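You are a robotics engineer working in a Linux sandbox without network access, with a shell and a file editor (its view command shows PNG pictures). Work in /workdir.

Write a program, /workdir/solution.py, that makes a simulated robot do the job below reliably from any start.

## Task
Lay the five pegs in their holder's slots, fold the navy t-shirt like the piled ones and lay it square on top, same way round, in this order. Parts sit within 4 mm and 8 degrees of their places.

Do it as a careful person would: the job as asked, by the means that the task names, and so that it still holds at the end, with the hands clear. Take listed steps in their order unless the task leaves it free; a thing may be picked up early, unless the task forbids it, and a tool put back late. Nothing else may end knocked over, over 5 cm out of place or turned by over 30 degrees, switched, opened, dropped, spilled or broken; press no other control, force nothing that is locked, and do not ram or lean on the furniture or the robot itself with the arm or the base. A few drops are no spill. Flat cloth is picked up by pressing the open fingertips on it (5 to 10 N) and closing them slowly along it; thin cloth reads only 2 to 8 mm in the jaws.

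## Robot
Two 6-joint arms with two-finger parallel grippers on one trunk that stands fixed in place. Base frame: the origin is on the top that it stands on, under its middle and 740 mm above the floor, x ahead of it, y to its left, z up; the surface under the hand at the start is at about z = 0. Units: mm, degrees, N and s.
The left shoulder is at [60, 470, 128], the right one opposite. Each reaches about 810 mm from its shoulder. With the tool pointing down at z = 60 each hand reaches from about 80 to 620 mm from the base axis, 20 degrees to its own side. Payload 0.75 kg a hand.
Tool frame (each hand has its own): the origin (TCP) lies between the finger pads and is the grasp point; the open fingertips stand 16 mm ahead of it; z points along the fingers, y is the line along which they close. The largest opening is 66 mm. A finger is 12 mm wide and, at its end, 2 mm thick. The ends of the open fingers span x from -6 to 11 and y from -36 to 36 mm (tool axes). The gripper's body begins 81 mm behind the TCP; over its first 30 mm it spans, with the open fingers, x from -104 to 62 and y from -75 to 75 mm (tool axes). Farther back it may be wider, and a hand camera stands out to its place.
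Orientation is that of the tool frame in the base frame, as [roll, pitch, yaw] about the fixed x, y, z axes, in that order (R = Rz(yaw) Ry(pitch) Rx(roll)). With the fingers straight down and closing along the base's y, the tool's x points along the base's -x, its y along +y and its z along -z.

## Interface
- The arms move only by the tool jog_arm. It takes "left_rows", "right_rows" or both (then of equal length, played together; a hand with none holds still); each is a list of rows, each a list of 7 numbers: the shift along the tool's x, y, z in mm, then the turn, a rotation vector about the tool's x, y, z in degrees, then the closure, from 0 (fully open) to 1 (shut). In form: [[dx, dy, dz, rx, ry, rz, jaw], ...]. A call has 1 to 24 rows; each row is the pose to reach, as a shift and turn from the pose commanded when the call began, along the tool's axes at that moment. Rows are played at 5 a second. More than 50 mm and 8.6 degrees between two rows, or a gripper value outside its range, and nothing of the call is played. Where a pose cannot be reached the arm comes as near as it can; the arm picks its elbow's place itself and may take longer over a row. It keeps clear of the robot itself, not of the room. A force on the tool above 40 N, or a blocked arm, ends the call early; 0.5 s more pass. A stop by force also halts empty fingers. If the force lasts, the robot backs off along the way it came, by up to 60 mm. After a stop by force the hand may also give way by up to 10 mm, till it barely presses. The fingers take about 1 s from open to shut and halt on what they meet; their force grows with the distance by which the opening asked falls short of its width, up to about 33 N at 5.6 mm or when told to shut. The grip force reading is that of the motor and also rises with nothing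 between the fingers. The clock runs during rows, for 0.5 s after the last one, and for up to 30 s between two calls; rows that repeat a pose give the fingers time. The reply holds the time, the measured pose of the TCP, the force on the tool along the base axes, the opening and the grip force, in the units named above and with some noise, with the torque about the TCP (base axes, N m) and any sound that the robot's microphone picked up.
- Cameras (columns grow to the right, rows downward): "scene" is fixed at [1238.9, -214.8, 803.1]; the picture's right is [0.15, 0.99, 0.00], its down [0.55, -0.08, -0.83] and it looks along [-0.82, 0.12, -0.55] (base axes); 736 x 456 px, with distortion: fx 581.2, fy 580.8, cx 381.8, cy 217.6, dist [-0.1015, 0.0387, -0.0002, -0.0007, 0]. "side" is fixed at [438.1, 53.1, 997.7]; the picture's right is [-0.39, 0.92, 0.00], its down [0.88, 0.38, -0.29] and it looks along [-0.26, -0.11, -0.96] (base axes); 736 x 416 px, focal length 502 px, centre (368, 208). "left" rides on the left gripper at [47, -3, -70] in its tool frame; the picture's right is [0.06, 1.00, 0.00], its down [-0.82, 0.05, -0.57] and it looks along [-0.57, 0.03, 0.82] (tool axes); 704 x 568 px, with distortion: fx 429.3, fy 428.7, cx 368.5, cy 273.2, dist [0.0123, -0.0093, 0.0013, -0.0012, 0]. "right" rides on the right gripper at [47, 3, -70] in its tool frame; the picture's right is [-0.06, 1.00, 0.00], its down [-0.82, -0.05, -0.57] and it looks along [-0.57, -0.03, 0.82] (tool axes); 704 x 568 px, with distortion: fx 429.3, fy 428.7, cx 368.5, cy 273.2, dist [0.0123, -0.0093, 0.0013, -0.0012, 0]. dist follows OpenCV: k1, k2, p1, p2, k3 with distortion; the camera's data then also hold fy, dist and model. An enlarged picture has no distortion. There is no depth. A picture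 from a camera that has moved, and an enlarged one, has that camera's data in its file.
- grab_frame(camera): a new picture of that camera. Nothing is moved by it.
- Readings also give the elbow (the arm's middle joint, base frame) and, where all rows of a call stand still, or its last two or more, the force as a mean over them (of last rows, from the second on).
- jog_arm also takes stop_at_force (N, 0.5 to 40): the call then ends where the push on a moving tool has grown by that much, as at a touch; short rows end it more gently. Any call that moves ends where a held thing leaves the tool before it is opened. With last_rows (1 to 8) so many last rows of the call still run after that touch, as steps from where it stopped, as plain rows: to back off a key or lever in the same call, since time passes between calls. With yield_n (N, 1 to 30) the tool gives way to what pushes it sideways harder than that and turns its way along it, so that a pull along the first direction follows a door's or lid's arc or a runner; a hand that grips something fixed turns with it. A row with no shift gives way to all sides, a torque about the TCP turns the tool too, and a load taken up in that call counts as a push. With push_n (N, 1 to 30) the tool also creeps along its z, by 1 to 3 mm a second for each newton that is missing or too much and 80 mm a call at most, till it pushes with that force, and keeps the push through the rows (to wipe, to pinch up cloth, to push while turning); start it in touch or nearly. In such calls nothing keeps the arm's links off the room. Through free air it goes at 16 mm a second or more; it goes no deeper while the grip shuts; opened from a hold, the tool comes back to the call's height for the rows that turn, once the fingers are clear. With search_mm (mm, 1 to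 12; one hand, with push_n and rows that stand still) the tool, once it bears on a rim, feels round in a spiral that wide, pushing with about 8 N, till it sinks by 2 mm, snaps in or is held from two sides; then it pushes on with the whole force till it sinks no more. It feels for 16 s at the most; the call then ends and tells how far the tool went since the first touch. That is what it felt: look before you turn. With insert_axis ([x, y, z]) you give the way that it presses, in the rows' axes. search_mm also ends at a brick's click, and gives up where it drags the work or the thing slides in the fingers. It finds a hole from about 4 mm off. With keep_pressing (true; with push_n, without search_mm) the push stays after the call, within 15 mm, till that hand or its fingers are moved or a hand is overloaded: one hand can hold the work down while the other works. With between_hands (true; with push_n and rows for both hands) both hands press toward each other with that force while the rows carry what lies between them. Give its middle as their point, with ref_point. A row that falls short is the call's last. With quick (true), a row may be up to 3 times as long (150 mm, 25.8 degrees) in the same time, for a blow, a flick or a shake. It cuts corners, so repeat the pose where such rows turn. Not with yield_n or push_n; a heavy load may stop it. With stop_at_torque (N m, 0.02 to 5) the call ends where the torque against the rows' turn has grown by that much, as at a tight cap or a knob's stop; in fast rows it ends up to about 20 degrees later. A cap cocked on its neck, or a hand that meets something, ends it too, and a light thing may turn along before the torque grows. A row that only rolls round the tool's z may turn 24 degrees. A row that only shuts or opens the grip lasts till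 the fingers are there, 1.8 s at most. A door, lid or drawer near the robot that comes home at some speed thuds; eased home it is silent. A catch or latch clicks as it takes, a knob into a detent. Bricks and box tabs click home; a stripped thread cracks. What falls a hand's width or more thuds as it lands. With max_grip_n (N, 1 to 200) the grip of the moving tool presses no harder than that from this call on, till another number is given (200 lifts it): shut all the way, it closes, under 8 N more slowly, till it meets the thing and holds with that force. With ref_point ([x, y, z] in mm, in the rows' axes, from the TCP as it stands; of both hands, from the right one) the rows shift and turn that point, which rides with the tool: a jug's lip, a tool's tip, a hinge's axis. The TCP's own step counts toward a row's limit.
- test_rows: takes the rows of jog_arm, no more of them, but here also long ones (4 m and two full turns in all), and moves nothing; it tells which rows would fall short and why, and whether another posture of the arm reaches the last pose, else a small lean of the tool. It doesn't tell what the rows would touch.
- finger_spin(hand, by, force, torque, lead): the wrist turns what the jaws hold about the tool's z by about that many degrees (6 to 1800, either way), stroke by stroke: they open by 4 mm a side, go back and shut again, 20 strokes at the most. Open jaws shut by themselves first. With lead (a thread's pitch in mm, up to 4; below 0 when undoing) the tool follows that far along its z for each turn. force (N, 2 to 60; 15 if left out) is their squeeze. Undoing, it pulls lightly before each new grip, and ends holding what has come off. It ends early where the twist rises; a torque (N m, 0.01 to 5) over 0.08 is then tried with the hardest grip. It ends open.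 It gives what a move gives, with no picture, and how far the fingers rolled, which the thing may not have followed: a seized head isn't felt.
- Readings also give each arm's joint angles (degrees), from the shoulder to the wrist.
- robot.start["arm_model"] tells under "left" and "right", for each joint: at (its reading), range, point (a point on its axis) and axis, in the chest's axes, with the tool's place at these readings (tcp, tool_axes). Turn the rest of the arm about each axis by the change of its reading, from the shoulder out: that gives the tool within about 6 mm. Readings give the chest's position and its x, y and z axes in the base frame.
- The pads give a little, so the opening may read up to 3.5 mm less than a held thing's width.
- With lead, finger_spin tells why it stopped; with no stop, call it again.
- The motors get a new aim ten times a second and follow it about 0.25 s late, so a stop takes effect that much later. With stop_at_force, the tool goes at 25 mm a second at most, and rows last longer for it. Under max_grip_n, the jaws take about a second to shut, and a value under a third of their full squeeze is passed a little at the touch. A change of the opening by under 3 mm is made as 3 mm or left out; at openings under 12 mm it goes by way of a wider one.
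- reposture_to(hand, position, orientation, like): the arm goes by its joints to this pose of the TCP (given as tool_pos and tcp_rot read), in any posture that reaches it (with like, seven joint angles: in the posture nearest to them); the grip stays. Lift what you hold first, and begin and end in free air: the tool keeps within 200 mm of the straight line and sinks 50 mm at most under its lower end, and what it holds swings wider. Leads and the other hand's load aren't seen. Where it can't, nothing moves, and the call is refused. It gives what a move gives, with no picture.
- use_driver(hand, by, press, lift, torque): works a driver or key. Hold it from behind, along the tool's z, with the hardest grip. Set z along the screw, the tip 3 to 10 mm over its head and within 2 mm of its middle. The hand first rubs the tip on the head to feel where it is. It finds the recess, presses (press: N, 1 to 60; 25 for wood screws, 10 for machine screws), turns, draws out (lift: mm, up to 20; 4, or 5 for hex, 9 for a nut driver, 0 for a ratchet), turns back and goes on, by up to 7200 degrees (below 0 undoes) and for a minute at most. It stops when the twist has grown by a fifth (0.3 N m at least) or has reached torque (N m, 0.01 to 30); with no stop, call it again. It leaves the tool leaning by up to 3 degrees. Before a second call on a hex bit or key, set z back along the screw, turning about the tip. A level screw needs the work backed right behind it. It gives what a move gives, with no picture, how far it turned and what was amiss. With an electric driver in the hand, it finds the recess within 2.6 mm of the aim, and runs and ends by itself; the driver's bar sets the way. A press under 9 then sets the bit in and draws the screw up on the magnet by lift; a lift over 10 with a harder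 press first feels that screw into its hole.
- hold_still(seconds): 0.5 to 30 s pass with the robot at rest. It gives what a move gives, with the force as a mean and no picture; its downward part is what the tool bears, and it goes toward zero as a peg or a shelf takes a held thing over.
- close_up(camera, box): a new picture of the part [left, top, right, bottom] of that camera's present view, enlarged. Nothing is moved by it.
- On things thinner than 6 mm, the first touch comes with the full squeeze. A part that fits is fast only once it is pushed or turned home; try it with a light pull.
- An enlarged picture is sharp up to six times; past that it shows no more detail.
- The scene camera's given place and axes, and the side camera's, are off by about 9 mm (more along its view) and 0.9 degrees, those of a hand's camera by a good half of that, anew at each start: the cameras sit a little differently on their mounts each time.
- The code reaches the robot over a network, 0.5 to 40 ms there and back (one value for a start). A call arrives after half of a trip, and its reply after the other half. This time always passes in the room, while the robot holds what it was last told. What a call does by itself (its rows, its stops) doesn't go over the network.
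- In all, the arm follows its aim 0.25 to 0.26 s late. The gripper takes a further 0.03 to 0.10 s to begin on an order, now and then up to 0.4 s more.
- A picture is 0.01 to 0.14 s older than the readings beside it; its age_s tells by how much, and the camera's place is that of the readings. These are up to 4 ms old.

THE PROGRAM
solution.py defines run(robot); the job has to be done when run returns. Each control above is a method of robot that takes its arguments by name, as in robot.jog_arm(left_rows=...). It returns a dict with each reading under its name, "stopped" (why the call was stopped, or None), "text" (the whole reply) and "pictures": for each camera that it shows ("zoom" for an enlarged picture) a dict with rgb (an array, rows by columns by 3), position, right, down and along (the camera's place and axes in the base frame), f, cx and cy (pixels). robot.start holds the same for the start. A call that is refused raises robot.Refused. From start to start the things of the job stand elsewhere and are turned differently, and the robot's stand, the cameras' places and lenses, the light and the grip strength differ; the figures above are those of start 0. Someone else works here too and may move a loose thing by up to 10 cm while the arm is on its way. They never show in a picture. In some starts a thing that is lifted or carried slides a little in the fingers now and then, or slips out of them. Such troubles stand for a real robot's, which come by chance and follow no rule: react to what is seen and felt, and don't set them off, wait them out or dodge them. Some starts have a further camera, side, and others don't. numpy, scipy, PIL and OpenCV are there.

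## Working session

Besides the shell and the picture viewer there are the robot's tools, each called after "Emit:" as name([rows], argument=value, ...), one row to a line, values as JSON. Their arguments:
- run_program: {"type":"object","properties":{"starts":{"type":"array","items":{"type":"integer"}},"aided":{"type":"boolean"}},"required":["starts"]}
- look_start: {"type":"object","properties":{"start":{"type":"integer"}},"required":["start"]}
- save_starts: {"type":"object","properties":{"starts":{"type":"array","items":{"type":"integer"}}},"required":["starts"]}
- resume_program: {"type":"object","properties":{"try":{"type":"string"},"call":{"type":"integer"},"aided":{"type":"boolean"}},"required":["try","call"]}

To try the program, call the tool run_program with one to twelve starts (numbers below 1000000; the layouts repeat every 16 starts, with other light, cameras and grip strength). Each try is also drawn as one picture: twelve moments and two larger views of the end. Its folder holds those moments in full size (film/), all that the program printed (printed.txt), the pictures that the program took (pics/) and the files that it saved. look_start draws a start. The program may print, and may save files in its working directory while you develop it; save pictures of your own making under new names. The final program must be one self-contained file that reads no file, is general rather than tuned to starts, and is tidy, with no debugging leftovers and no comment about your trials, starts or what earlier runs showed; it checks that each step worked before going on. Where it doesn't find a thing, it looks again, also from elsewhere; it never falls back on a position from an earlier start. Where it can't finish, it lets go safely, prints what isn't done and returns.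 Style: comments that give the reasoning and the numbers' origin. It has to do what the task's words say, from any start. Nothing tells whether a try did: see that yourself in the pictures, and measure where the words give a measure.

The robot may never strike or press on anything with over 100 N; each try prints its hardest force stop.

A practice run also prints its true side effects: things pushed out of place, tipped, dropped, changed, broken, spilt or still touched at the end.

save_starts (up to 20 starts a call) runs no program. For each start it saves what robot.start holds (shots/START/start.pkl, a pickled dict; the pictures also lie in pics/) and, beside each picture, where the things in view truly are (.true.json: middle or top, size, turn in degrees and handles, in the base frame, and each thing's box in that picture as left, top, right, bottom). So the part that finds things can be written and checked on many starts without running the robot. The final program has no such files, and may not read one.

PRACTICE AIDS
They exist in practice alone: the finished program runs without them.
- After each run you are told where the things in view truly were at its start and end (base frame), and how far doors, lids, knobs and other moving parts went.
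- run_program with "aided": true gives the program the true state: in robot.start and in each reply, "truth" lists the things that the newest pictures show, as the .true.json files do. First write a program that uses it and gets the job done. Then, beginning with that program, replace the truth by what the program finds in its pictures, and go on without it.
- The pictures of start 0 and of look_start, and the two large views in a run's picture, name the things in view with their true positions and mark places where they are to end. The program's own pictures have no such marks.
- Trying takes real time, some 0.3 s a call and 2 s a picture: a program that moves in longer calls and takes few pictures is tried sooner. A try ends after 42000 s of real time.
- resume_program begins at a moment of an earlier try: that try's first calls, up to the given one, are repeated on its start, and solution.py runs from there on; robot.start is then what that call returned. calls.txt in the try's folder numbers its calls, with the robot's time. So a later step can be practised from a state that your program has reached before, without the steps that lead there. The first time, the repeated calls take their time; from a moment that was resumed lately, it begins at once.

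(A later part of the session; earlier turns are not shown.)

Emit:
run_program(starts=[0,1,2,3,4,6,7,8,10,13,14,15], aided=true)

```text
start 0: the program ran to its end; ended at 422 s after 331 calls; force stops 15, the hardest at 58 N; side effects: none; picture: runs/011_start0/film.png
truly, at the start (base frame, mm): peg holder middle [325.0, -342.0, 8.0], turned -177.0 degrees; line peg middle [430.0, 59.0, 8.0], turned 112.0 degrees; line peg middle [368.0, -62.0, 8.0], turned 111.0 degrees; line peg middle [438.0, -167.0, 8.0], turned -122.0 degrees; line peg middle [212.0, 54.0, 8.0], turned -133.0 degrees; line peg middle [240.0, -16.0, 8.0], turned 10.0 degrees; navy t-shirt middle [371.0, 252.0, 26.0], its own corners (two of the hem, then the upper outer ends) [[427.0, 272.0, 6.0], [398.0, 227.0, 2.0], [363.0, 286.0, 1.0], [363.0, 106.0, 7.0]], the middle of its top edge [329.0, 216.0, 2.0], 20% lying open
truly, at the end (base frame, mm): peg holder middle [358.0, -331.0, 8.0], turned 174.0 degrees; line peg middle [366.0, -263.0, 14.0], turned 173.0 degrees; line peg middle [355.0, -363.0, 14.0], turned -1.0 degrees; line peg middle [350.0, -399.0, 14.0], turned 175.0 degrees; line peg middle [360.0, -297.0, 14.0], turned 174.0 degrees; line peg middle [358.0, -330.0, 14.0], turned -6.0 degrees; navy t-shirt middle [371.0, 252.0, 26.0], its own corners (two of the hem, then the upper outer ends) [[427.0, 272.0, 6.0], [398.0, 227.0, 2.0], [363.0, 286.0, 1.0], [363.0, 106.0, 7.0]], the middle of its top edge [329.0, 216.0, 2.0], 20% lying open; piled t-shirt middle [412.0, 508.0, 31.0], turned 94.0 degrees; piled t-shirt middle [399.0, 513.0, 10.0], turned 91.0 degrees
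pegs: the holder is hidden or gone
pegs: the holder is hidden or gone
pegs: the peg does not go into its slot
pegs: the peg does not go into its slot
pegs: the peg does not go into its slot
done True

start 1: the program ran to its end; ended at 298 s after 200 calls; force stops 0; side effects: ft holder is still touched; ft peg3 is still touched; picture: runs/011_start1/film.png
truly, at the start (base frame, mm): peg holder middle [268.0, -224.0, 8.0], turned 96.0 degrees; line peg middle [431.0, 0.0, 8.0], turned -111.0 degrees; line peg middle [474.0, 152.0, 8.0], turned 52.0 degrees; line peg middle [394.0, -98.0, 8.0], turned 116.0 degrees; line peg middle [315.0, -74.0, 8.0], turned 49.0 degrees; line peg middle [301.0, 66.0, 8.0], turned -68.0 degrees; navy t-shirt middle [316.0, 247.0, 26.0], its own corners (two of the hem, then the upper outer ends) [[371.0, 268.0, 6.0], [344.0, 222.0, 2.0], [307.0, 281.0, 1.0], [312.0, 101.0, 7.0]], the middle of its top edge [274.0, 210.0, 2.0], 20% lying open
truly, at the end (base frame, mm): peg holder middle [257.0, -466.0, 293.0], turned 3.0 degrees; line peg middle [431.0, 0.0, 8.0], turned -111.0 degrees; line peg middle [474.0, 152.0, 8.0], turned 52.0 degrees; line peg middle [289.0, -500.0, 279.0], turned -2.0 degrees; line peg middle [267.0, -536.0, 296.0], turned 1.0 degrees; line peg middle [301.0, 66.0, 8.0], turned -67.0 degrees; navy t-shirt middle [316.0, 247.0, 26.0], its own corners (two of the hem, then the upper outer ends) [[371.0, 268.0, 6.0], [344.0, 222.0, 2.0], [307.0, 281.0, 1.0], [312.0, 101.0, 7.0]], the middle of its top edge [274.0, 210.0, 2.0], 20% lying open; piled t-shirt middle [389.0, 606.0, 31.0], turned 87.0 degrees; piled t-shirt middle [380.0, 617.0, 10.0], turned 84.0 degrees
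pegs: the holder is hidden or gone
pegs: the peg does not go into its slot
pegs: the holder is not to be seen
pegs: the holder is not to be seen
pegs: the holder is not to be seen
pegs: the holder is not to be seen
pegs: the holder is not to be seen
pegs: the holder is not to be seen
pegs: the holder is not to be seen
pegs: the holder is not to be seen
pegs: the holder is not to be seen
pegs: the holder is not to be seen
pegs: the holder is not to be seen
pegs: the holder is not to be seen
pegs: the holder is not to be seen
pegs: the holder is not to be seen
pegs: the holder is not to be seen
pegs: the holder is not to be seen
pegs: the holder is not to be seen
pegs: the holder is not to be seen
pegs: the holder is not to be seen
pegs: the holder is not to be seen
pegs: the holder is not to be seen
pegs: the holder is not to be seen
pegs: the holder is not to be seen
pegs: the holder is not to be seen
pegs: the holder is not to be seen
pegs: the holder is not to be seen
pegs: the holder is not to be seen
pegs: the holder is not to be seen
done False

start 2: the program ran to its end; ended at 214 s after 125 calls; force stops 0; side effects: ft holder is still touched; picture: runs/011_start2/film.png
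truly, at the start (base frame, mm): peg holder middle [372.0, -128.0, 8.0], turned -8.0 degrees; line peg middle [491.0, -22.0, 8.0], turned -139.0 degrees; line peg middle [487.0, 121.0, 8.0], turned 126.0 degrees; line peg middle [197.0, -183.0, 8.0], turned 112.0 degrees; line peg middle [384.0, 21.0, 8.0], turned -39.0 degrees; line peg middle [238.0, 124.0, 8.0], turned 122.0 degrees; navy t-shirt middle [327.0, 300.0, 26.0], its own corners (two of the hem, then the upper outer ends) [[382.0, 323.0, 6.0], [356.0, 276.0, 2.0], [317.0, 333.0, 1.0], [331.0, 154.0, 7.0]], the middle of its top edge [288.0, 261.0, 2.0], 20% lying open
truly, at the end (base frame, mm): peg holder middle [268.0, -535.0, 294.0], turned 0.0 degrees; line peg middle [491.0, -22.0, 8.0], turned -139.0 degrees; line peg middle [487.0, 121.0, 8.0], turned 126.0 degrees; line peg middle [197.0, -183.0, 8.0], turned 112.0 degrees; line peg middle [269.0, -501.0, 300.0], turned -180.0 degrees; line peg middle [238.0, 124.0, 8.0], turned 122.0 degrees; navy t-shirt middle [327.0, 300.0, 26.0], its own corners (two of the hem, then the upper outer ends) [[382.0, 323.0, 6.0], [356.0, 276.0, 2.0], [317.0, 333.0, 1.0], [331.0, 154.0, 7.0]], the middle of its top edge [288.0, 261.0, 2.0], 20% lying open; piled t-shirt middle [303.0, 590.0, 31.0], turned 106.0 degrees; piled t-shirt middle [290.0, 588.0, 10.0], turned 103.0 degrees
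pegs: the holder is not to be seen
pegs: the holder is not to be seen
pegs: the holder is not to be seen
pegs: the holder is not to be seen
pegs: the holder is not to be seen
pegs: the holder is not to be seen
pegs: the holder is not to be seen
pegs: the holder is not to be seen
pegs: the holder is not to be seen
pegs: the holder is not to be seen
pegs: the holder is not to be seen
pegs: the holder is not to be seen
pegs: the holder is not to be seen
pegs: the holder is not to be seen
pegs: the holder is not to be seen
pegs: the holder is not to be seen
pegs: the holder is not to be seen
pegs: the holder is not to be seen
pegs: the holder is not to be seen
pegs: the holder is not to be seen
pegs: the holder is not to be seen
pegs: the holder is not to be seen
pegs: the holder is not to be seen
pegs: the holder is not to be seen
pegs: the holder is not to be seen
pegs: the holder is not to be seen
pegs: the holder is not to be seen
pegs: the holder is not to be seen
pegs: the holder is not to be seen
done False

start 3: the program ran to its end; ended at 214 s after 127 calls; force stops 0; side effects: ft peg2 is still touched; ft holder is still touched; picture: runs/011_start3/film.png
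truly, at the start (base frame, mm): peg holder middle [198.0, -179.0, 8.0], turned -139.0 degrees; line peg middle [472.0, 63.0, 8.0], turned -109.0 degrees; line peg middle [285.0, -34.0, 8.0], turned 39.0 degrees; line peg middle [451.0, -218.0, 8.0], turned -175.0 degrees; line peg middle [340.0, 57.0, 8.0], turned -174.0 degrees; line peg middle [382.0, -121.0, 8.0], turned -122.0 degrees; navy t-shirt middle [361.0, 252.0, 26.0], its own corners (two of the hem, then the upper outer ends) [[416.0, 276.0, 6.0], [390.0, 228.0, 2.0], [351.0, 285.0, 1.0], [365.0, 106.0, 7.0]], the middle of its top edge [322.0, 213.0, 2.0], 21% lying open; piled t-shirt middle [309.0, 539.0, 31.0], turned 83.0 degrees
truly, at the end (base frame, mm): peg holder middle [278.0, -431.0, 292.0], turned 179.0 degrees; line peg middle [472.0, 63.0, 8.0], turned -109.0 degrees; line peg middle [276.0, -499.0, 300.0], turned 0.0 degrees; line peg middle [451.0, -218.0, 8.0], turned -175.0 degrees; line peg middle [340.0, 57.0, 8.0], turned -174.0 degrees; line peg middle [382.0, -121.0, 8.0], turned -122.0 degrees; navy t-shirt middle [361.0, 252.0, 26.0], its own corners (two of the hem, then the upper outer ends) [[416.0, 276.0, 6.0], [390.0, 228.0, 2.0], [351.0, 285.0, 1.0], [365.0, 106.0, 7.0]], the middle of its top edge [322.0, 213.0, 2.0], 21% lying open; piled t-shirt middle [309.0, 539.0, 31.0], turned 83.0 degrees; piled t-shirt middle [301.0, 554.0, 10.0], turned 80.0 degrees
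pegs: the holder is not to be seen
pegs: the holder is not to be seen
pegs: the holder is not to be seen
pegs: the holder is not to be seen
pegs: the holder is not to be seen
pegs: the holder is not to be seen
pegs: the holder is not to be seen
pegs: the holder is not to be seen
pegs: the holder is not to be seen
pegs: the holder is not to be seen
pegs: the holder is not to be seen
pegs: the holder is not to be seen
pegs: the holder is not to be seen
pegs: the holder is not to be seen
pegs: the holder is not to be seen
pegs: the holder is not to be seen
pegs: the holder is not to be seen
pegs: the holder is not to be seen
pegs: the holder is not to be seen
pegs: the holder is not to be seen
pegs: the holder is not to be seen
pegs: the holder is not to be seen
pegs: the holder is not to be seen
pegs: the holder is not to be seen
pegs: the holder is not to be seen
pegs: the holder is not to be seen
pegs: the holder is not to be seen
pegs: the holder is not to be seen
pegs: the holder is not to be seen
done False

start 4: the program ran to its end; ended at 238 s after 142 calls; force stops 0; side effects: ft peg1 is still touched; ft holder is still touched; picture: runs/011_start4/film.png
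truly, at the start (base frame, mm): peg holder middle [442.0, -390.0, 8.0], turned 133.0 degrees; line peg middle [513.0, -246.0, 8.0], turned -153.0 degrees; line peg middle [468.0, -163.0, 8.0], turned -87.0 degrees; line peg middle [259.0, -343.0, 8.0], turned 92.0 degrees; line peg middle [266.0, -222.0, 8.0], turned -152.0 degrees; line peg middle [388.0, -229.0, 8.0], turned -36.0 degrees; navy t-shirt middle [306.0, 82.0, 27.0], its own corners (two of the hem, then the upper outer ends) [[361.0, 106.0, 6.0], [336.0, 60.0, 2.0], [296.0, 116.0, 1.0], [309.0, -63.0, 7.0]], the middle of its top edge [266.0, 44.0, 2.0], 20% lying open; piled t-shirt middle [252.0, 294.0, 31.0], turned 101.0 degrees; piled t-shirt middle [238.0, 293.0, 10.0], turned 98.0 degrees
truly, at the end (base frame, mm): peg holder middle [271.0, -566.0, 297.0], turned -180.0 degrees; line peg middle [272.0, -498.0, 304.0], turned -180.0 degrees; line peg middle [468.0, -163.0, 8.0], turned -87.0 degrees; line peg middle [259.0, -343.0, 8.0], turned 92.0 degrees; line peg middle [266.0, -222.0, 8.0], turned -152.0 degrees; line peg middle [388.0, -229.0, 8.0], turned -36.0 degrees; navy t-shirt middle [306.0, 82.0, 27.0], its own corners (two of the hem, then the upper outer ends) [[361.0, 106.0, 6.0], [336.0, 60.0, 2.0], [296.0, 116.0, 1.0], [309.0, -63.0, 7.0]], the middle of its top edge [266.0, 44.0, 2.0], 20% lying open; piled t-shirt middle [252.0, 294.0, 31.0], turned 101.0 degrees; piled t-shirt middle [238.0, 293.0, 10.0], turned 98.0 degrees
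pegs: the holder is hidden or gone
pegs: the holder is not to be seen
pegs: the holder is not to be seen
pegs: the holder is not to be seen
pegs: the holder is not to be seen
pegs: the holder is not to be seen
pegs: the holder is not to be seen
pegs: the holder is not to be seen
pegs: the holder is not to be seen
pegs: the holder is not to be seen
pegs: the holder is not to be seen
pegs: the holder is not to be seen
pegs: the holder is not to be seen
pegs: the holder is not to be seen
pegs: the holder is not to be seen
pegs: the holder is not to be seen
pegs: the holder is not to be seen
pegs: the holder is not to be seen
pegs: the holder is not to be seen
pegs: the holder is not to be seen
pegs: the holder is not to be seen
pegs: the holder is not to be seen
pegs: the holder is not to be seen
pegs: the holder is not to be seen
pegs: the holder is not to be seen
pegs: the holder is not to be seen
pegs: the holder is not to be seen
pegs: the holder is not to be seen
pegs: the holder is not to be seen
done False

start 6: the program ran to its end; ended at 836 s after 724 calls; force stops 0; side effects: none; picture: runs/011_start6/film.png
truly, at the start (base frame, mm): peg holder middle [275.0, -200.0, 8.0], turned -81.0 degrees; line peg middle [514.0, -169.0, 8.0], turned -54.0 degrees; line peg middle [507.0, -84.0, 8.0], turned 7.0 degrees; line peg middle [409.0, 28.0, 8.0], turned 178.0 degrees; line peg middle [177.0, -65.0, 8.0], turned 168.0 degrees; line peg middle [306.0, 43.0, 8.0], turned -86.0 degrees; navy t-shirt middle [375.0, 271.0, 26.0], its own corners (two of the hem, then the upper outer ends) [[434.0, 280.0, 6.0], [396.0, 241.0, 2.0], [373.0, 306.0, 1.0], [340.0, 129.0, 7.0]], the middle of its top edge [326.0, 244.0, 2.0], 20% lying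 open
truly, at the end (base frame, mm): peg holder middle [280.0, -157.0, 8.0], turned -88.0 degrees; line peg middle [212.0, -143.0, 38.0], turned 84.0 degrees; line peg middle [214.0, -153.0, 19.0], turned 90.0 degrees; line peg middle [246.0, -158.0, 14.0], turned 92.0 degrees; line peg middle [348.0, -156.0, 14.0], turned -87.0 degrees; line peg middle [351.0, -145.0, 30.0], turned -90.0 degrees; navy t-shirt middle [375.0, 271.0, 26.0], its own corners (two of the hem, then the upper outer ends) [[434.0, 280.0, 6.0], [396.0, 241.0, 2.0], [373.0, 306.0, 1.0], [340.0, 129.0, 7.0]], the middle of its top edge [326.0, 244.0, 2.0], 20% lying open; piled t-shirt middle [371.0, 622.0, 31.0], turned 104.0 degrees; piled t-shirt middle [358.0, 620.0, 10.0], turned 101.0 degrees
pegs: the peg does not go into its slot
pegs: the peg does not go into its slot
pegs: the holder is hidden or gone
pegs: the holder is hidden or gone
pegs: the holder is hidden or gone
pegs: the holder is hidden or gone
pegs: the holder is hidden or gone
pegs: the holder is hidden or gone
pegs: the holder is hidden or gone
pegs: the holder is hidden or gone
pegs: the holder is hidden or gone
pegs: the peg is no longer there
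pegs: the peg lies askew in the fingers
pegs: the holder is hidden or gone
pegs: the peg is no longer there
pegs: the peg is no longer there
pegs: the peg is no longer there
pegs: the peg is no longer there
pegs: the peg is no longer there
pegs: the peg is no longer there
pegs: the peg is no longer there
pegs: the peg is no longer there
pegs: the peg is no longer there
pegs: the peg is no longer there
pegs: the peg is no longer there
pegs: the peg is no longer there
pegs: the peg is no longer there
pegs: the peg is no longer there
pegs: the peg is no longer there
pegs: the peg is no longer there
done False

start 7: the program ran to its end; ended at 285 s after 189 calls; force stops 0; side effects: ft holder is still touched; picture: runs/011_start7/film.png
truly, at the start (base frame, mm): peg holder middle [289.0, -337.0, 8.0], turned 85.0 degrees; line peg middle [304.0, -9.0, 8.0], turned 173.0 degrees; line peg middle [426.0, -42.0, 8.0], turned 137.0 degrees; line peg middle [165.0, -25.0, 8.0], turned -169.0 degrees; line peg middle [497.0, 52.0, 8.0], turned 84.0 degrees; line peg middle [389.0, -223.0, 8.0], turned -65.0 degrees; navy t-shirt middle [309.0, 256.0, 26.0], its own corners (two of the hem, then the upper outer ends) [[366.0, 273.0, 6.0], [335.0, 230.0, 2.0], [303.0, 291.0, 1.0], [295.0, 111.0, 7.0]], the middle of its top edge [265.0, 222.0, 2.0], 20% lying open
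truly, at the end (base frame, mm): peg holder middle [266.0, -501.0, 293.0], turned -1.0 degrees; line peg middle [304.0, -9.0, 8.0], turned 173.0 degrees; line peg middle [266.0, -501.0, 300.0], turned 0.0 degrees; line peg middle [165.0, -25.0, 8.0], turned -169.0 degrees; line peg middle [497.0, 52.0, 8.0], turned 84.0 degrees; line peg middle [266.0, -538.0, 300.0], turned -178.0 degrees; navy t-shirt middle [309.0, 256.0, 26.0], its own corners (two of the hem, then the upper outer ends) [[366.0, 273.0, 6.0], [335.0, 230.0, 2.0], [303.0, 291.0, 1.0], [295.0, 111.0, 7.0]], the middle of its top edge [265.0, 222.0, 2.0], 20% lying open; piled t-shirt middle [378.0, 543.0, 31.0], turned 77.0 degrees; piled t-shirt middle [370.0, 557.0, 10.0], turned 74.0 degrees
pegs: the peg does not go into its slot
pegs: the holder is not to be seen
pegs: the holder is not to be seen
pegs: the holder is not to be seen
pegs: the holder is not to be seen
pegs: the holder is not to be seen
pegs: the holder is not to be seen
pegs: the holder is not to be seen
pegs: the holder is not to be seen
pegs: the holder is not to be seen
pegs: the holder is not to be seen
pegs: the holder is not to be seen
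pegs: the holder is not to be seen
pegs: the holder is not to be seen
pegs: the holder is not to be seen
pegs: the holder is not to be seen
pegs: the holder is not to be seen
pegs: the holder is not to be seen
pegs: the holder is not to be seen
pegs: the holder is not to be seen
pegs: the holder is not to be seen
pegs: the holder is not to be seen
pegs: the holder is not to be seen
pegs: the holder is not to be seen
pegs: the holder is not to be seen
pegs: the holder is not to be seen
pegs: the holder is not to be seen
pegs: the holder is not to be seen
pegs: the holder is not to be seen
done False

start 8: the program ran to its end; ended at 254 s after 159 calls; force stops 0; side effects: ft holder is still touched; picture: runs/011_start8/film.png
truly, at the start (base frame, mm): peg holder middle [375.0, -324.0, 8.0], turned 176.0 degrees; line peg middle [379.0, -74.0, 8.0], turned 19.0 degrees; line peg middle [503.0, 4.0, 8.0], turned 150.0 degrees; line peg middle [266.0, 80.0, 8.0], turned 125.0 degrees; line peg middle [240.0, -19.0, 8.0], turned 86.0 degrees; line peg middle [217.0, -120.0, 8.0], turned -73.0 degrees; navy t-shirt middle [278.0, 218.0, 26.0], its own corners (two of the hem, then the upper outer ends) [[333.0, 241.0, 6.0], [307.0, 194.0, 2.0], [268.0, 251.0, 1.0], [286.0, 75.0, 9.0]], the middle of its top edge [238.0, 180.0, 2.0], 20% lying open
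truly, at the end (base frame, mm): peg holder middle [267.0, -473.0, 292.0], turned 180.0 degrees; line peg middle [268.0, -476.0, 299.0], turned -3.0 degrees; line peg middle [503.0, 4.0, 8.0], turned 150.0 degrees; line peg middle [266.0, 80.0, 8.0], turned 125.0 degrees; line peg middle [240.0, -19.0, 8.0], turned 86.0 degrees; line peg middle [268.0, -507.0, 299.0], turned 180.0 degrees; navy t-shirt middle [278.0, 218.0, 26.0], its own corners (two of the hem, then the upper outer ends) [[333.0, 241.0, 6.0], [307.0, 194.0, 2.0], [268.0, 251.0, 1.0], [286.0, 75.0, 9.0]], the middle of its top edge [238.0, 180.0, 2.0], 20% lying open; piled t-shirt middle [330.0, 520.0, 31.0], turned 84.0 degrees; piled t-shirt middle [322.0, 534.0, 10.0], turned 81.0 degrees
pegs: the holder is not to be seen
pegs: the holder is not to be seen
pegs: the holder is not to be seen
pegs: the holder is not to be seen
pegs: the holder is not to be seen
pegs: the holder is not to be seen
pegs: the holder is not to be seen
pegs: the holder is not to be seen
pegs: the holder is not to be seen
pegs: the holder is not to be seen
pegs: the holder is not to be seen
pegs: the holder is not to be seen
pegs: the holder is not to be seen
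pegs: the holder is not to be seen
pegs: the holder is not to be seen
pegs: the holder is not to be seen
pegs: the holder is not to be seen
pegs: the holder is not to be seen
pegs: the holder is not to be seen
pegs: the holder is not to be seen
pegs: the holder is not to be seen
pegs: the holder is not to be seen
pegs: the holder is not to be seen
pegs: the holder is not to be seen
pegs: the holder is not to be seen
pegs: the holder is not to be seen
pegs: the holder is not to be seen
pegs: the holder is not to be seen
done False

start 10: the program ran to its end; ended at 222 s after 141 calls; force stops 0; side effects: ft peg3 is still touched; ft holder is still touched; picture: runs/011_start10/film.png
truly, at the start (base frame, mm): peg holder middle [342.0, -311.0, 8.0], turned -73.0 degrees; line peg middle [424.0, 0.0, 8.0], turned 163.0 degrees; line peg middle [276.0, 25.0, 8.0], turned 81.0 degrees; line peg middle [312.0, -83.0, 8.0], turned 47.0 degrees; line peg middle [507.0, -131.0, 8.0], turned 138.0 degrees; line peg middle [460.0, 128.0, 8.0], turned 84.0 degrees; navy t-shirt middle [294.0, 239.0, 26.0], its own corners (two of the hem, then the upper outer ends) [[349.0, 263.0, 6.0], [323.0, 216.0, 2.0], [284.0, 272.0, 1.0], [299.0, 93.0, 7.0]], the middle of its top edge [255.0, 199.0, 2.0], 20% lying open
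truly, at the end (base frame, mm): peg holder middle [269.0, -434.0, 296.0], turned 179.0 degrees; line peg middle [424.0, 0.0, 8.0], turned 163.0 degrees; line peg middle [276.0, 25.0, 8.0], turned 81.0 degrees; line peg middle [268.0, -502.0, 305.0], turned -1.0 degrees; line peg middle [507.0, -131.0, 8.0], turned 138.0 degrees; line peg middle [460.0, 128.0, 8.0], turned 84.0 degrees; navy t-shirt middle [294.0, 239.0, 26.0], its own corners (two of the hem, then the upper outer ends) [[349.0, 263.0, 6.0], [323.0, 216.0, 2.0], [284.0, 272.0, 1.0], [299.0, 93.0, 7.0]], the middle of its top edge [255.0, 199.0, 2.0], 20% lying open; piled t-shirt middle [317.0, 618.0, 31.0], turned 102.0 degrees; piled t-shirt middle [303.0, 616.0, 10.0], turned 99.0 degrees
pegs: the holder is not to be seen
pegs: the holder is not to be seen
pegs: the holder is not to be seen
pegs: the holder is not to be seen
pegs: the holder is not to be seen
pegs: the holder is not to be seen
pegs: the holder is not to be seen
pegs: the holder is not to be seen
pegs: the holder is not to be seen
pegs: the holder is not to be seen
pegs: the holder is not to be seen
pegs: the holder is not to be seen
pegs: the holder is not to be seen
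pegs: the holder is not to be seen
pegs: the holder is not to be seen
pegs: the holder is not to be seen
pegs: the holder is not to be seen
pegs: the holder is not to be seen
pegs: the holder is not to be seen
pegs: the holder is not to be seen
pegs: the holder is not to be seen
pegs: the holder is not to be seen
pegs: the holder is not to be seen
pegs: the holder is not to be seen
pegs: the holder is not to be seen
pegs: the holder is not to be seen
pegs: the holder is not to be seen
pegs: the holder is not to be seen
pegs: the holder is not to be seen
done False

start 13: the program ran to its end; ended at 265 s after 155 calls; force stops 1, the hardest at 41 N; side effects: none; picture: runs/011_start13/film.png
truly, at the start (base frame, mm): peg holder middle [410.0, -444.0, 8.0], turned -91.0 degrees; line peg middle [470.0, -299.0, 8.0], turned -68.0 degrees; line peg middle [342.0, -141.0, 8.0], turned -179.0 degrees; line peg middle [146.0, -336.0, 8.0], turned -119.0 degrees; line peg middle [267.0, -189.0, 8.0], turned -172.0 degrees; line peg middle [309.0, -278.0, 8.0], turned 62.0 degrees; navy t-shirt middle [318.0, 49.0, 26.0], its own corners (two of the hem, then the upper outer ends) [[368.0, 82.0, 6.0], [351.0, 31.0, 2.0], [302.0, 80.0, 1.0], [346.0, -94.0, 7.0]], the middle of its top edge [286.0, 4.0, 2.0], 20% lying open; piled t-shirt middle [351.0, 345.0, 31.0], turned 104.0 degrees; piled t-shirt middle [337.0, 344.0, 10.0], turned 101.0 degrees
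truly, at the end (base frame, mm): peg holder middle [197.0, -626.0, 8.0], turned -58.0 degrees; line peg middle [272.0, -373.0, 10.0], turned 146.0 degrees; line peg middle [342.0, -141.0, 8.0], turned -179.0 degrees; line peg middle [146.0, -336.0, 8.0], turned -119.0 degrees; line peg middle [267.0, -189.0, 8.0], turned -172.0 degrees; line peg middle [309.0, -278.0, 8.0], turned 62.0 degrees; navy t-shirt middle [318.0, 49.0, 26.0], its own corners (two of the hem, then the upper outer ends) [[368.0, 82.0, 6.0], [351.0, 31.0, 2.0], [302.0, 80.0, 1.0], [346.0, -94.0, 7.0]], the middle of its top edge [286.0, 4.0, 2.0], 20% lying open; piled t-shirt middle [351.0, 345.0, 31.0], turned 104.0 degrees; piled t-shirt middle [337.0, 344.0, 10.0], turned 101.0 degrees
pegs: the holder is not to be seen
pegs: the holder is not to be seen
pegs: the holder is not to be seen
pegs: the holder is not to be seen
pegs: the holder is not to be seen
pegs: the holder is not to be seen
pegs: the holder is not to be seen
pegs: the holder is not to be seen
pegs: the holder is not to be seen
pegs: the holder is not to be seen
pegs: the holder is not to be seen
pegs: the holder is not to be seen
pegs: the holder is not to be seen
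pegs: the holder is not to be seen
pegs: the holder is not to be seen
pegs: the holder is not to be seen
pegs: the holder is not to be seen
pegs: the holder is not to be seen
pegs: the holder is not to be seen
pegs: the holder is not to be seen
pegs: the holder is not to be seen
pegs: the holder is not to be seen
pegs: the holder is not to be seen
pegs: the holder is not to be seen
pegs: the holder is not to be seen
pegs: the holder is not to be seen
pegs: the holder is not to be seen
pegs: the holder is not to be seen
pegs: the holder is not to be seen
done False

start 14: the program ran to its end; ended at 371 s after 268 calls; force stops 0; side effects: ft peg4 is still touched; ft holder is still touched; picture: runs/011_start14/film.png
truly, at the start (base frame, mm): peg holder middle [409.0, -296.0, 8.0], turned 41.0 degrees; line peg middle [334.0, -144.0, 8.0], turned 43.0 degrees; line peg middle [476.0, 42.0, 8.0], turned 49.0 degrees; line peg middle [393.0, 4.0, 8.0], turned 77.0 degrees; line peg middle [170.0, -98.0, 8.0], turned -110.0 degrees; line peg middle [241.0, 104.0, 8.0], turned 72.0 degrees; navy t-shirt middle [292.0, 248.0, 26.0], its own corners (two of the hem, then the upper outer ends) [[340.0, 283.0, 6.0], [325.0, 231.0, 2.0], [274.0, 278.0, 1.0], [327.0, 106.0, 7.0]], the middle of its top edge [262.0, 201.0, 2.0], 20% lying open
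truly, at the end (base frame, mm): peg holder middle [267.0, -494.0, 295.0], turned 0.0 degrees; line peg middle [270.0, -565.0, 302.0], turned -2.0 degrees; line peg middle [476.0, 42.0, 8.0], turned 49.0 degrees; line peg middle [270.0, -528.0, 301.0], turned 2.0 degrees; line peg middle [270.0, -494.0, 304.0], turned -180.0 degrees; line peg middle [241.0, 104.0, 8.0], turned 72.0 degrees; navy t-shirt middle [292.0, 248.0, 26.0], its own corners (two of the hem, then the upper outer ends) [[340.0, 283.0, 6.0], [325.0, 231.0, 2.0], [274.0, 278.0, 1.0], [327.0, 106.0, 7.0]], the middle of its top edge [262.0, 201.0, 2.0], 20% lying open; piled t-shirt middle [294.0, 552.0, 31.0], turned 112.0 degrees; piled t-shirt middle [281.0, 553.0, 10.0], turned 110.0 degrees
pegs: the holder is hidden or gone
pegs: the peg does not go into its slot
pegs: the peg is no longer there
pegs: the holder is not to be seen
pegs: the holder is not to be seen
pegs: the holder is not to be seen
pegs: the holder is not to be seen
pegs: the holder is not to be seen
pegs: the holder is not to be seen
pegs: the holder is not to be seen
pegs: the holder is not to be seen
pegs: the holder is not to be seen
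pegs: the holder is not to be seen
pegs: the holder is not to be seen
pegs: the holder is not to be seen
pegs: the holder is not to be seen
pegs: the holder is not to be seen
pegs: the holder is not to be seen
pegs: the holder is not to be seen
pegs: the holder is not to be seen
pegs: the holder is not to be seen
pegs: the holder is not to be seen
pegs: the holder is not to be seen
pegs: the holder is not to be seen
pegs: the holder is not to be seen
pegs: the holder is not to be seen
pegs: the holder is not to be seen
pegs: the holder is not to be seen
pegs: the holder is not to be seen
done False

start 15: the program ran to its end; ended at 241 s after 145 calls; force stops 0; side effects: ft peg5 is still touched; ft holder is still touched; picture: runs/011_start15/film.png
truly, at the start (base frame, mm): peg holder middle [254.0, -193.0, 8.0], turned 97.0 degrees; line peg middle [534.0, -158.0, 8.0], turned 55.0 degrees; line peg middle [508.0, 130.0, 8.0], turned -64.0 degrees; line peg middle [384.0, -52.0, 8.0], turned 78.0 degrees; line peg middle [426.0, -190.0, 8.0], turned 59.0 degrees; line peg middle [261.0, -30.0, 8.0], turned -25.0 degrees; navy t-shirt middle [301.0, 265.0, 26.0], its own corners (two of the hem, then the upper outer ends) [[358.0, 283.0, 6.0], [327.0, 239.0, 2.0], [295.0, 300.0, 1.0], [288.0, 120.0, 7.0]], the middle of its top edge [257.0, 231.0, 2.0], 21% lying open
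truly, at the end (base frame, mm): peg holder middle [272.0, -432.0, 294.0], turned -1.0 degrees; line peg middle [534.0, -158.0, 8.0], turned 55.0 degrees; line peg middle [508.0, 130.0, 8.0], turned -64.0 degrees; line peg middle [384.0, -52.0, 8.0], turned 78.0 degrees; line peg middle [426.0, -190.0, 8.0], turned 59.0 degrees; line peg middle [272.0, -499.0, 303.0], turned 180.0 degrees; navy t-shirt middle [301.0, 265.0, 26.0], its own corners (two of the hem, then the upper outer ends) [[358.0, 283.0, 6.0], [327.0, 239.0, 2.0], [295.0, 300.0, 1.0], [288.0, 120.0, 7.0]], the middle of its top edge [257.0, 231.0, 2.0], 21% lying open; piled t-shirt middle [321.0, 617.0, 31.0], turned 122.0 degrees; piled t-shirt middle [309.0, 618.0, 10.0], turned 120.0 degrees
pegs: the holder is not to be seen
pegs: the holder is not to be seen
pegs: the holder is not to be seen
pegs: the holder is not to be seen
pegs: the holder is not to be seen
pegs: the holder is not to be seen
pegs: the holder is not to be seen
pegs: the holder is not to be seen
pegs: the holder is not to be seen
pegs: the holder is not to be seen
pegs: the holder is not to be seen
pegs: the holder is not to be seen
pegs: the holder is not to be seen
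pegs: the holder is not to be seen
pegs: the holder is not to be seen
pegs: the holder is not to be seen
pegs: the holder is not to be seen
pegs: the holder is not to be seen
pegs: the holder is not to be seen
pegs: the holder is not to be seen
pegs: the holder is not to be seen
pegs: the holder is not to be seen
pegs: the holder is not to be seen
pegs: the holder is not to be seen
pegs: the holder is not to be seen
pegs: the holder is not to be seen
pegs: the holder is not to be seen
pegs: the holder is not to be seen
pegs: the holder is not to be seen
done False
```

```bash
cd /workdir && ls && wc -l src/* && cat src/10_geometry.py src/20_arm.py
```

```text
exp
pics
runs
shots
solution.py
src
start0
tools
v
   86 src/10_geometry.py
  271 src/20_arm.py
  347 src/30_sight.py
  228 src/40_calibration.py
  371 src/50_pegs.py
    8 src/90_run.py
   40 src/dev.py
 1351 total
"""Lay five pegs in their holder, fold the navy t-shirt and lay it on the pile.

Lengths are in mm and angles in degrees, in the base frame unless said otherwise.
A pose is a 4 x 4 matrix. The table top is z = 0.
"""
import itertools
from functools import cached_property

import cv2
import numpy as np
from scipy.ndimage import map_coordinates
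from scipy.optimize import least_squares
from scipy.spatial.transform import Rotation


class Setback(Exception):
    """A step did not work out. The caller looks again and starts the step anew."""


# ------------------------------------------------------------------ geometry

def frame(position=(0, 0, 0), turn=(0, 0, 0)):
    """The pose with this origin and this rotation vector."""
    pose = np.eye(4)
    pose[:3, :3] = cv2.Rodrigues(np.radians(np.asarray(turn, float)))[0]
    pose[:3, 3] = position
    return pose


def flat(place, yaw, z=0.0):
    """The pose of a thing that lies level."""
    return frame((place[0], place[1], z), (0, 0, yaw))


def nudged(pose, change):
    """The pose shifted and turned along its own axes (three numbers each)."""
    return pose @ frame(change[:3], change[3:6])


def inverse(pose):
    return np.linalg.inv(pose)


def carry(pose, points):
    """Points given in a pose's own axes, as seen from outside it."""
    return np.asarray(points, float) @ pose[:3, :3].T + pose[:3, 3]


def turn_of(pose):
    return np.degrees(cv2.Rodrigues(np.ascontiguousarray(pose[:3, :3]))[0].ravel())


def norm(vector):
    return float(np.linalg.norm(vector))


def heading(vector):
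    return float(np.degrees(np.arctan2(vector[1], vector[0])))


def toward(angle):
    """The level unit vector with this heading."""
    return np.array([np.cos(np.radians(angle)), np.sin(np.radians(angle))])


def yaw_of(pose):
    return heading(pose[:2, 0])


def wrap(angle, period=360):
    return (angle + period / 2) % period - period / 2


def at_height(places, z):
    """Places on the table (the last axis holds x and y) raised to a height."""
    places = np.asarray(places, float)[..., :2]
    return np.concatenate([places, np.full(places.shape[:-1] + (1,), float(z))], -1)


def meeting_point(starts, throughs):
    """The point nearest to all the lines, each from a start through a point."""
    ways = [(through - start) / norm(through - start) for start, through in zip(starts, throughs)]
    across = [np.eye(3) - np.outer(way, way) for way in ways]
    return np.linalg.solve(sum(across), sum(part @ start for part, start in zip(across, starts)))


# ---------------------------------------------------------------------- arms

# From robot.start["arm_model"]: with all joints at zero an arm stands straight up.
SHOULDERS = {"left": np.array([60.0, 470, 128]), "right": np.array([60.0, -470, 128])}
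UPPER_ARM, FOREARM, HAND = 305.9, 300.0, 199.7
JOINT_AXES = np.eye(3)[[2, 1, 1, 2, 1, 2]]
LINKS = (0, 0, UPPER_ARM, FOREARM, 0, 0)
# The joints' ranges less some 5 degrees; the elbow stays 18 degrees short of straight.
JOINT_LOW = np.array([-170, -85, 18, -170, -100, -170])
JOINT_HIGH = np.array([170, 77, 160, 170, 121, 170])
# Rough masses (kg) and their centres on the upper arm, the forearm and the hand.
MASSES = ((1, 0.8, (0, 0, 153)), (2, 0.8, (0, 0, 150)), (5, 0.9, (-15, 0, 70)))
# The soft joints rest this far below their command per N m of that weight,
# and friction keeps them this far behind it (degrees, from command less reading).
DROOP = np.array([0, 0.12, 0.16, 0.5, 0.5, 0])
FRICTION = np.array([0.3, 0.55, 0.6, 0.22, 0.24, 0.33])

TIP = np.array([3.3, 0, 16])  # between the fingertips, in the tool frame
FULL_OPENING = 66.0
FINGERS_DOWN = frame(turn=(0, 180, 0))


def joint_frames(joints):
    """Each joint's pose about the shoulder."""
    steps = (frame((0, 0, link), axis * angle)
             for link, axis, angle in zip(LINKS, JOINT_AXES, joints))
    return list(itertools.accumulate(steps, np.matmul))


def weight_torques(joints):
    """What the arm's own weight puts on each joint, in N m."""
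    frames = np.array(joint_frames(joints))
    axes = np.einsum("jab,jb->ja", frames[:, :3, :3], JOINT_AXES)
    torques = np.zeros(6)
    for link, mass, centre in MASSES:
        lever = carry(frames[link], centre) - frames[:, :3, 3]
        moment = 9.8e-3 * mass * (lever[:, 0] * axes[:, 1] - lever[:, 1] * axes[:, 0])
        torques[:link + 1] += moment[:link + 1]
    return torques


def tool_pose(tip, yaw, lean):
    """Fingers down with the camera behind them as seen along yaw, then leaned.

    lean is a level vector: the way the fingers point, as long as the angle.
    """
    return (frame(tip, (lean[1], -lean[0], 0)) @ frame(turn=(0, 0, yaw))
            @ FINGERS_DOWN @ frame(-TIP))


class Arm:
    """One arm: its kinematics, the errors of its readings and where it was sent."""

    # The errors of the readings, with their likely sizes: the joints' zeros, the
    # joints' give per N m, the place of the shoulder, and the camera's mount.
    ERROR_SIZES = np.array([1.5, 1.5, 1.5, 3, 3, 3] + [0.001, 0.15, 0.2, 1, 1.5, 0.001]
                           + [3, 3, 1.5] + [5, 5, 5, 0.4, 0.4, 0.4])

    def __init__(self, name, start):
        self.name = name
        self.side = 1 if name == "left" else -1
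        self.shoulder = SHOULDERS[name]
        self.errors = np.zeros(len(self.ERROR_SIZES))
        self.joints = np.zeros(6)
        self.trim = np.zeros(6)
        self.take(start)
        self.mount = inverse(self.read) @ picture_pose(start["pictures"][name])
        self.command = self.read
        self.aim = dict(tip=self.tip, yaw=0.0, lean=np.zeros(2), opening=FULL_OPENING)

    def take(self, reply):
        """Keep this arm's readings from a reply."""
        self.read = frame(reply[self.name + "_tool_pos"])
        self.read[:3, :3] = Rotation.from_euler(
            "xyz", reply[self.name + "_tcp_rot"], degrees=True).as_matrix()
        self.joints = self.joints_for(self.read)
        self.width = reply[self.name + "_grip_width"]
        self.force = np.array(reply[self.name + "_ft_force"], float)

    def forward(self, joints):
        return frame(self.shoulder) @ joint_frames(joints)[-1] @ frame((0, 0, HAND))

    def joints_for(self, pose):
        """Inverse kinematics, elbow up. Beyond its reach the elbow comes out straight."""
        wrist = pose[:3, 3] - HAND * pose[:3, 2] - self.shoulder
        cosine = (wrist @ wrist - UPPER_ARM ** 2 - FOREARM ** 2) / (2 * UPPER_ARM * FOREARM)
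        elbow = np.degrees(np.arccos(np.clip(cosine, -1, 1)))
        waist = heading(wrist)
        pitch = (heading((wrist[2], norm(wrist[:2])))
                 - heading(FOREARM * toward(elbow) + (UPPER_ARM, 0)))
        rest = inverse(frame(turn=(0, 0, waist)) @ frame(turn=(0, pitch + elbow, 0))) @ pose
        twist, bend = heading(rest[:2, 2]), np.degrees(np.arccos(np.clip(rest[2, 2], -1, 1)))
        roll = heading((-rest[2, 0], rest[2, 1]))
        if abs(twist) > 120:  # the same pose with the wrist bent upward
            twist, bend, roll = wrap(twist + 180), -bend, wrap(roll + 180)
        return np.array([waist, pitch, elbow, twist, bend, roll])

    def true_pose(self, joints, torques, errors):
        """Where the tool really is at these readings."""
        return frame(errors[12:15]) @ self.forward(joints + errors[:6] + errors[6:12] * torques)

    def readings_for(self, pose):
        """The readings at which the tool really has this pose."""
        joints = self.joints_for(frame(-self.errors[12:15]) @ pose)
        return joints - self.errors[:6] - self.errors[6:12] * weight_torques(joints)

    @property
    def pose(self):
        return self.true_pose(self.joints, weight_torques(self.joints), self.errors)

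    @property
    def tip(self):
        return carry(self.pose, TIP)

    def bearing(self, place):
        return heading(np.asarray(place)[:2] - self.shoulder[:2])

    def reaches(self, pose):
        joints = self.joints_for(pose)
        read = joints - self.errors[:6]
        return joints[2] > JOINT_LOW[2] and all((JOINT_LOW - 3 < read) & (read < JOINT_HIGH))

    def lean_needed(self, tip, yaw, lean=(0, 0)):
        """The lean, with as much added away from the shoulder as the reach asks for."""
        outward = toward(self.bearing(tip))
        for extra in range(125):
            leaned = np.asarray(lean, float) + extra * outward
            joints = self.joints_for(tool_pose(tip, yaw, leaned))
            if (joints[2] > JOINT_LOW[2] and joints[1] < JOINT_HIGH[1]
                    and joints[4] - self.errors[4] < JOINT_HIGH[4]):
                return leaned
        raise Setback(f"the {self.name} hand cannot reach {np.round(tip)}")

    def pose_for(self, aim):
        return tool_pose(aim["tip"], aim["yaw"],
                         self.lean_needed(aim["tip"], aim["yaw"], aim["lean"]))

    def commands_for(self, aims):
        """Poses to command so that the tool follows the aims despite droop and friction."""
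        before, poses = self.joints, []
        for aim in aims:
            joints = self.readings_for(self.pose_for(aim))
            push = FRICTION * np.tanh(wrap(joints - before) / 0.15)
            poses.append(self.forward(joints + push + self.trim - DROOP * weight_torques(joints)))
            before = joints
        return poses

    def miss(self):
        """How far the readings put the fingertips from their aim."""
        return self.tip - self.aim["tip"]


def step(tip=None, yaw=None, lean=None, opening=None, rows=None):
    """One leg of a hand's path. What is left out stays; rows makes the leg last longer."""
    given = dict(tip=tip, yaw=yaw, lean=lean, opening=opening, rows=rows)
    return {key: np.asarray(value, float) for key, value in given.items() if value is not None}


class Hands:
    """Moves one arm or both along paths of the fingertips."""

    # jog_arm allows 24 rows, and 50 mm and 8.6 degrees from one row to the next.
    ROWS, SHIFT, TURN = 24, 49.0, 8.4

    def __init__(self, robot):
        self.robot = robot
        self.left, self.right = Arm("left", robot.start), Arm("right", robot.start)
        self.both = (self.left, self.right)

    def take(self, reply):
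        for arm in self.both:
            arm.take(reply)
        self.clock = reply["clock"]  #dev

    def anchor(self, arm):
        """Rows count from a command that no reading tells; reposture_to makes it known."""
        pose = arm.commands_for([arm.aim])[0]
        angles = Rotation.from_matrix(pose[:3, :3]).as_euler("xyz", degrees=True)
        now = self.robot.hold_still(seconds=0.5)[arm.name + "_joint angles"]
        try:
            self.take(self.robot.reposture_to(hand=arm.name, position=pose[:3, 3].tolist(),
                                              orientation=angles.tolist(), like=list(now)))
            arm.command = pose
        except self.robot.Refused:
            log("anchor refused")  #dev
            pass

    def move(self, paths, stride=40.0, **options):
        """Play each arm's list of steps, leg by leg in time with the other's.

        stride is the fingertips' way per row, at five rows a second.
        Returns False if the robot ended the move early.
        """
        aims = self._sample(paths, stride)
        poses = {arm: arm.commands_for(aims[arm]) for arm in paths}
        rows = list(self._within_limits(aims, poses))
        for first in range(0, len(rows), self.ROWS):
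            if not self._play(rows[first:first + self.ROWS], options):
                return False
        return True

    def go(self, arm, *steps, **options):
        return self.move({arm: steps}, **options)

    def settle(self, arm, tolerance, tries=4):
        """Work off what friction and droop have left. Only for a tool in free air."""
        for _ in range(tries):
            if norm(arm.miss()) < tolerance:
                break
            left_over = wrap(arm.readings_for(arm.pose_for(arm.aim)) - arm.joints)
            arm.trim = np.clip(arm.trim + 0.5 * left_over, -1.5, 1.5)
            self.go(arm, step())

    def _sample(self, paths, stride):
        aims = {arm: [arm.aim] for arm in paths}
        for legs in itertools.zip_longest(*paths.values(), fillvalue={}):
            ends, count = {}, 1
            for arm, leg in zip(paths, legs):
                start = aims[arm][-1]
                end = ends[arm] = {key: leg.get(key, start[key]) for key in start}
                # The wrist rolls half a turn to either side of the arm's own bearing.
                bearing = arm.bearing(end["tip"])
                end["yaw"] = bearing + wrap(end["yaw"] - bearing)
                swing = np.hypot(end["yaw"] - start["yaw"], norm(end["lean"] - start["lean"]))
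                count = max(count, norm(end["tip"] - start["tip"]) / stride, swing / 7.2,
                            leg.get("rows", 1))
            count = int(np.ceil(count))
            for arm, end in ends.items():
                start = aims[arm][-1]
                aims[arm] += [{key: start[key] + (end[key] - start[key]) * row / count
                               for key in start} for row in range(1, count + 1)]
        return {arm: path[1:] for arm, path in aims.items()}

    def _within_limits(self, aims, poses):
        """Yield rows as {arm: (pose, aim)}, split where one would be too long."""
        last = {arm: arm.command for arm in aims}
        for row in range(len(next(iter(aims.values())))):
            changes = {}
            for arm in aims:
                change = inverse(last[arm]) @ poses[arm][row]
                changes[arm] = np.r_[change[:3, 3], turn_of(change)]
            parts = 1 + int(max(max(norm(change[:3]) / self.SHIFT, norm(change[3:]) / self.TURN)
                                for change in changes.values()))
            for part in range(1, parts + 1):
                yield {arm: (nudged(last[arm], changes[arm] * part / parts), aims[arm][row])
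                       for arm in aims}
            last = {arm: poses[arm][row] for arm in aims}

    def _play(self, rows, options):
        arguments = {}
        for arm in rows[0]:
            changes = [(inverse(arm.command) @ row[arm][0], row[arm][1]) for row in rows]
            arguments[arm.name + "_rows"] = [
                [*change[:3, 3].tolist(), *turn_of(change).tolist(),
                 float(np.clip(1 - aim["opening"] / FULL_OPENING, 0, 1))]
                for change, aim in changes]
        reply = self.robot.jog_arm(**arguments, **options)
        self.take(reply)
        for arm in rows[0]:
            arm.command, arm.aim = rows[-1][arm]
            log_move(arm, reply, len(rows))  #dev
            # After a stop or a shortfall the robot counts on from where the tool is.
            if reply["stopped"] or f"{arm.name} hand out of reach" in reply["text"]:
                arm.command = arm.forward(arm.joints)
            if reply["stopped"]:
                nearest = min((row[arm][1] for row in rows),
                              key=lambda aim: norm(aim["tip"] - arm.tip))
                arm.aim = dict(nearest, tip=arm.tip)
        return not reply["stopped"]
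```

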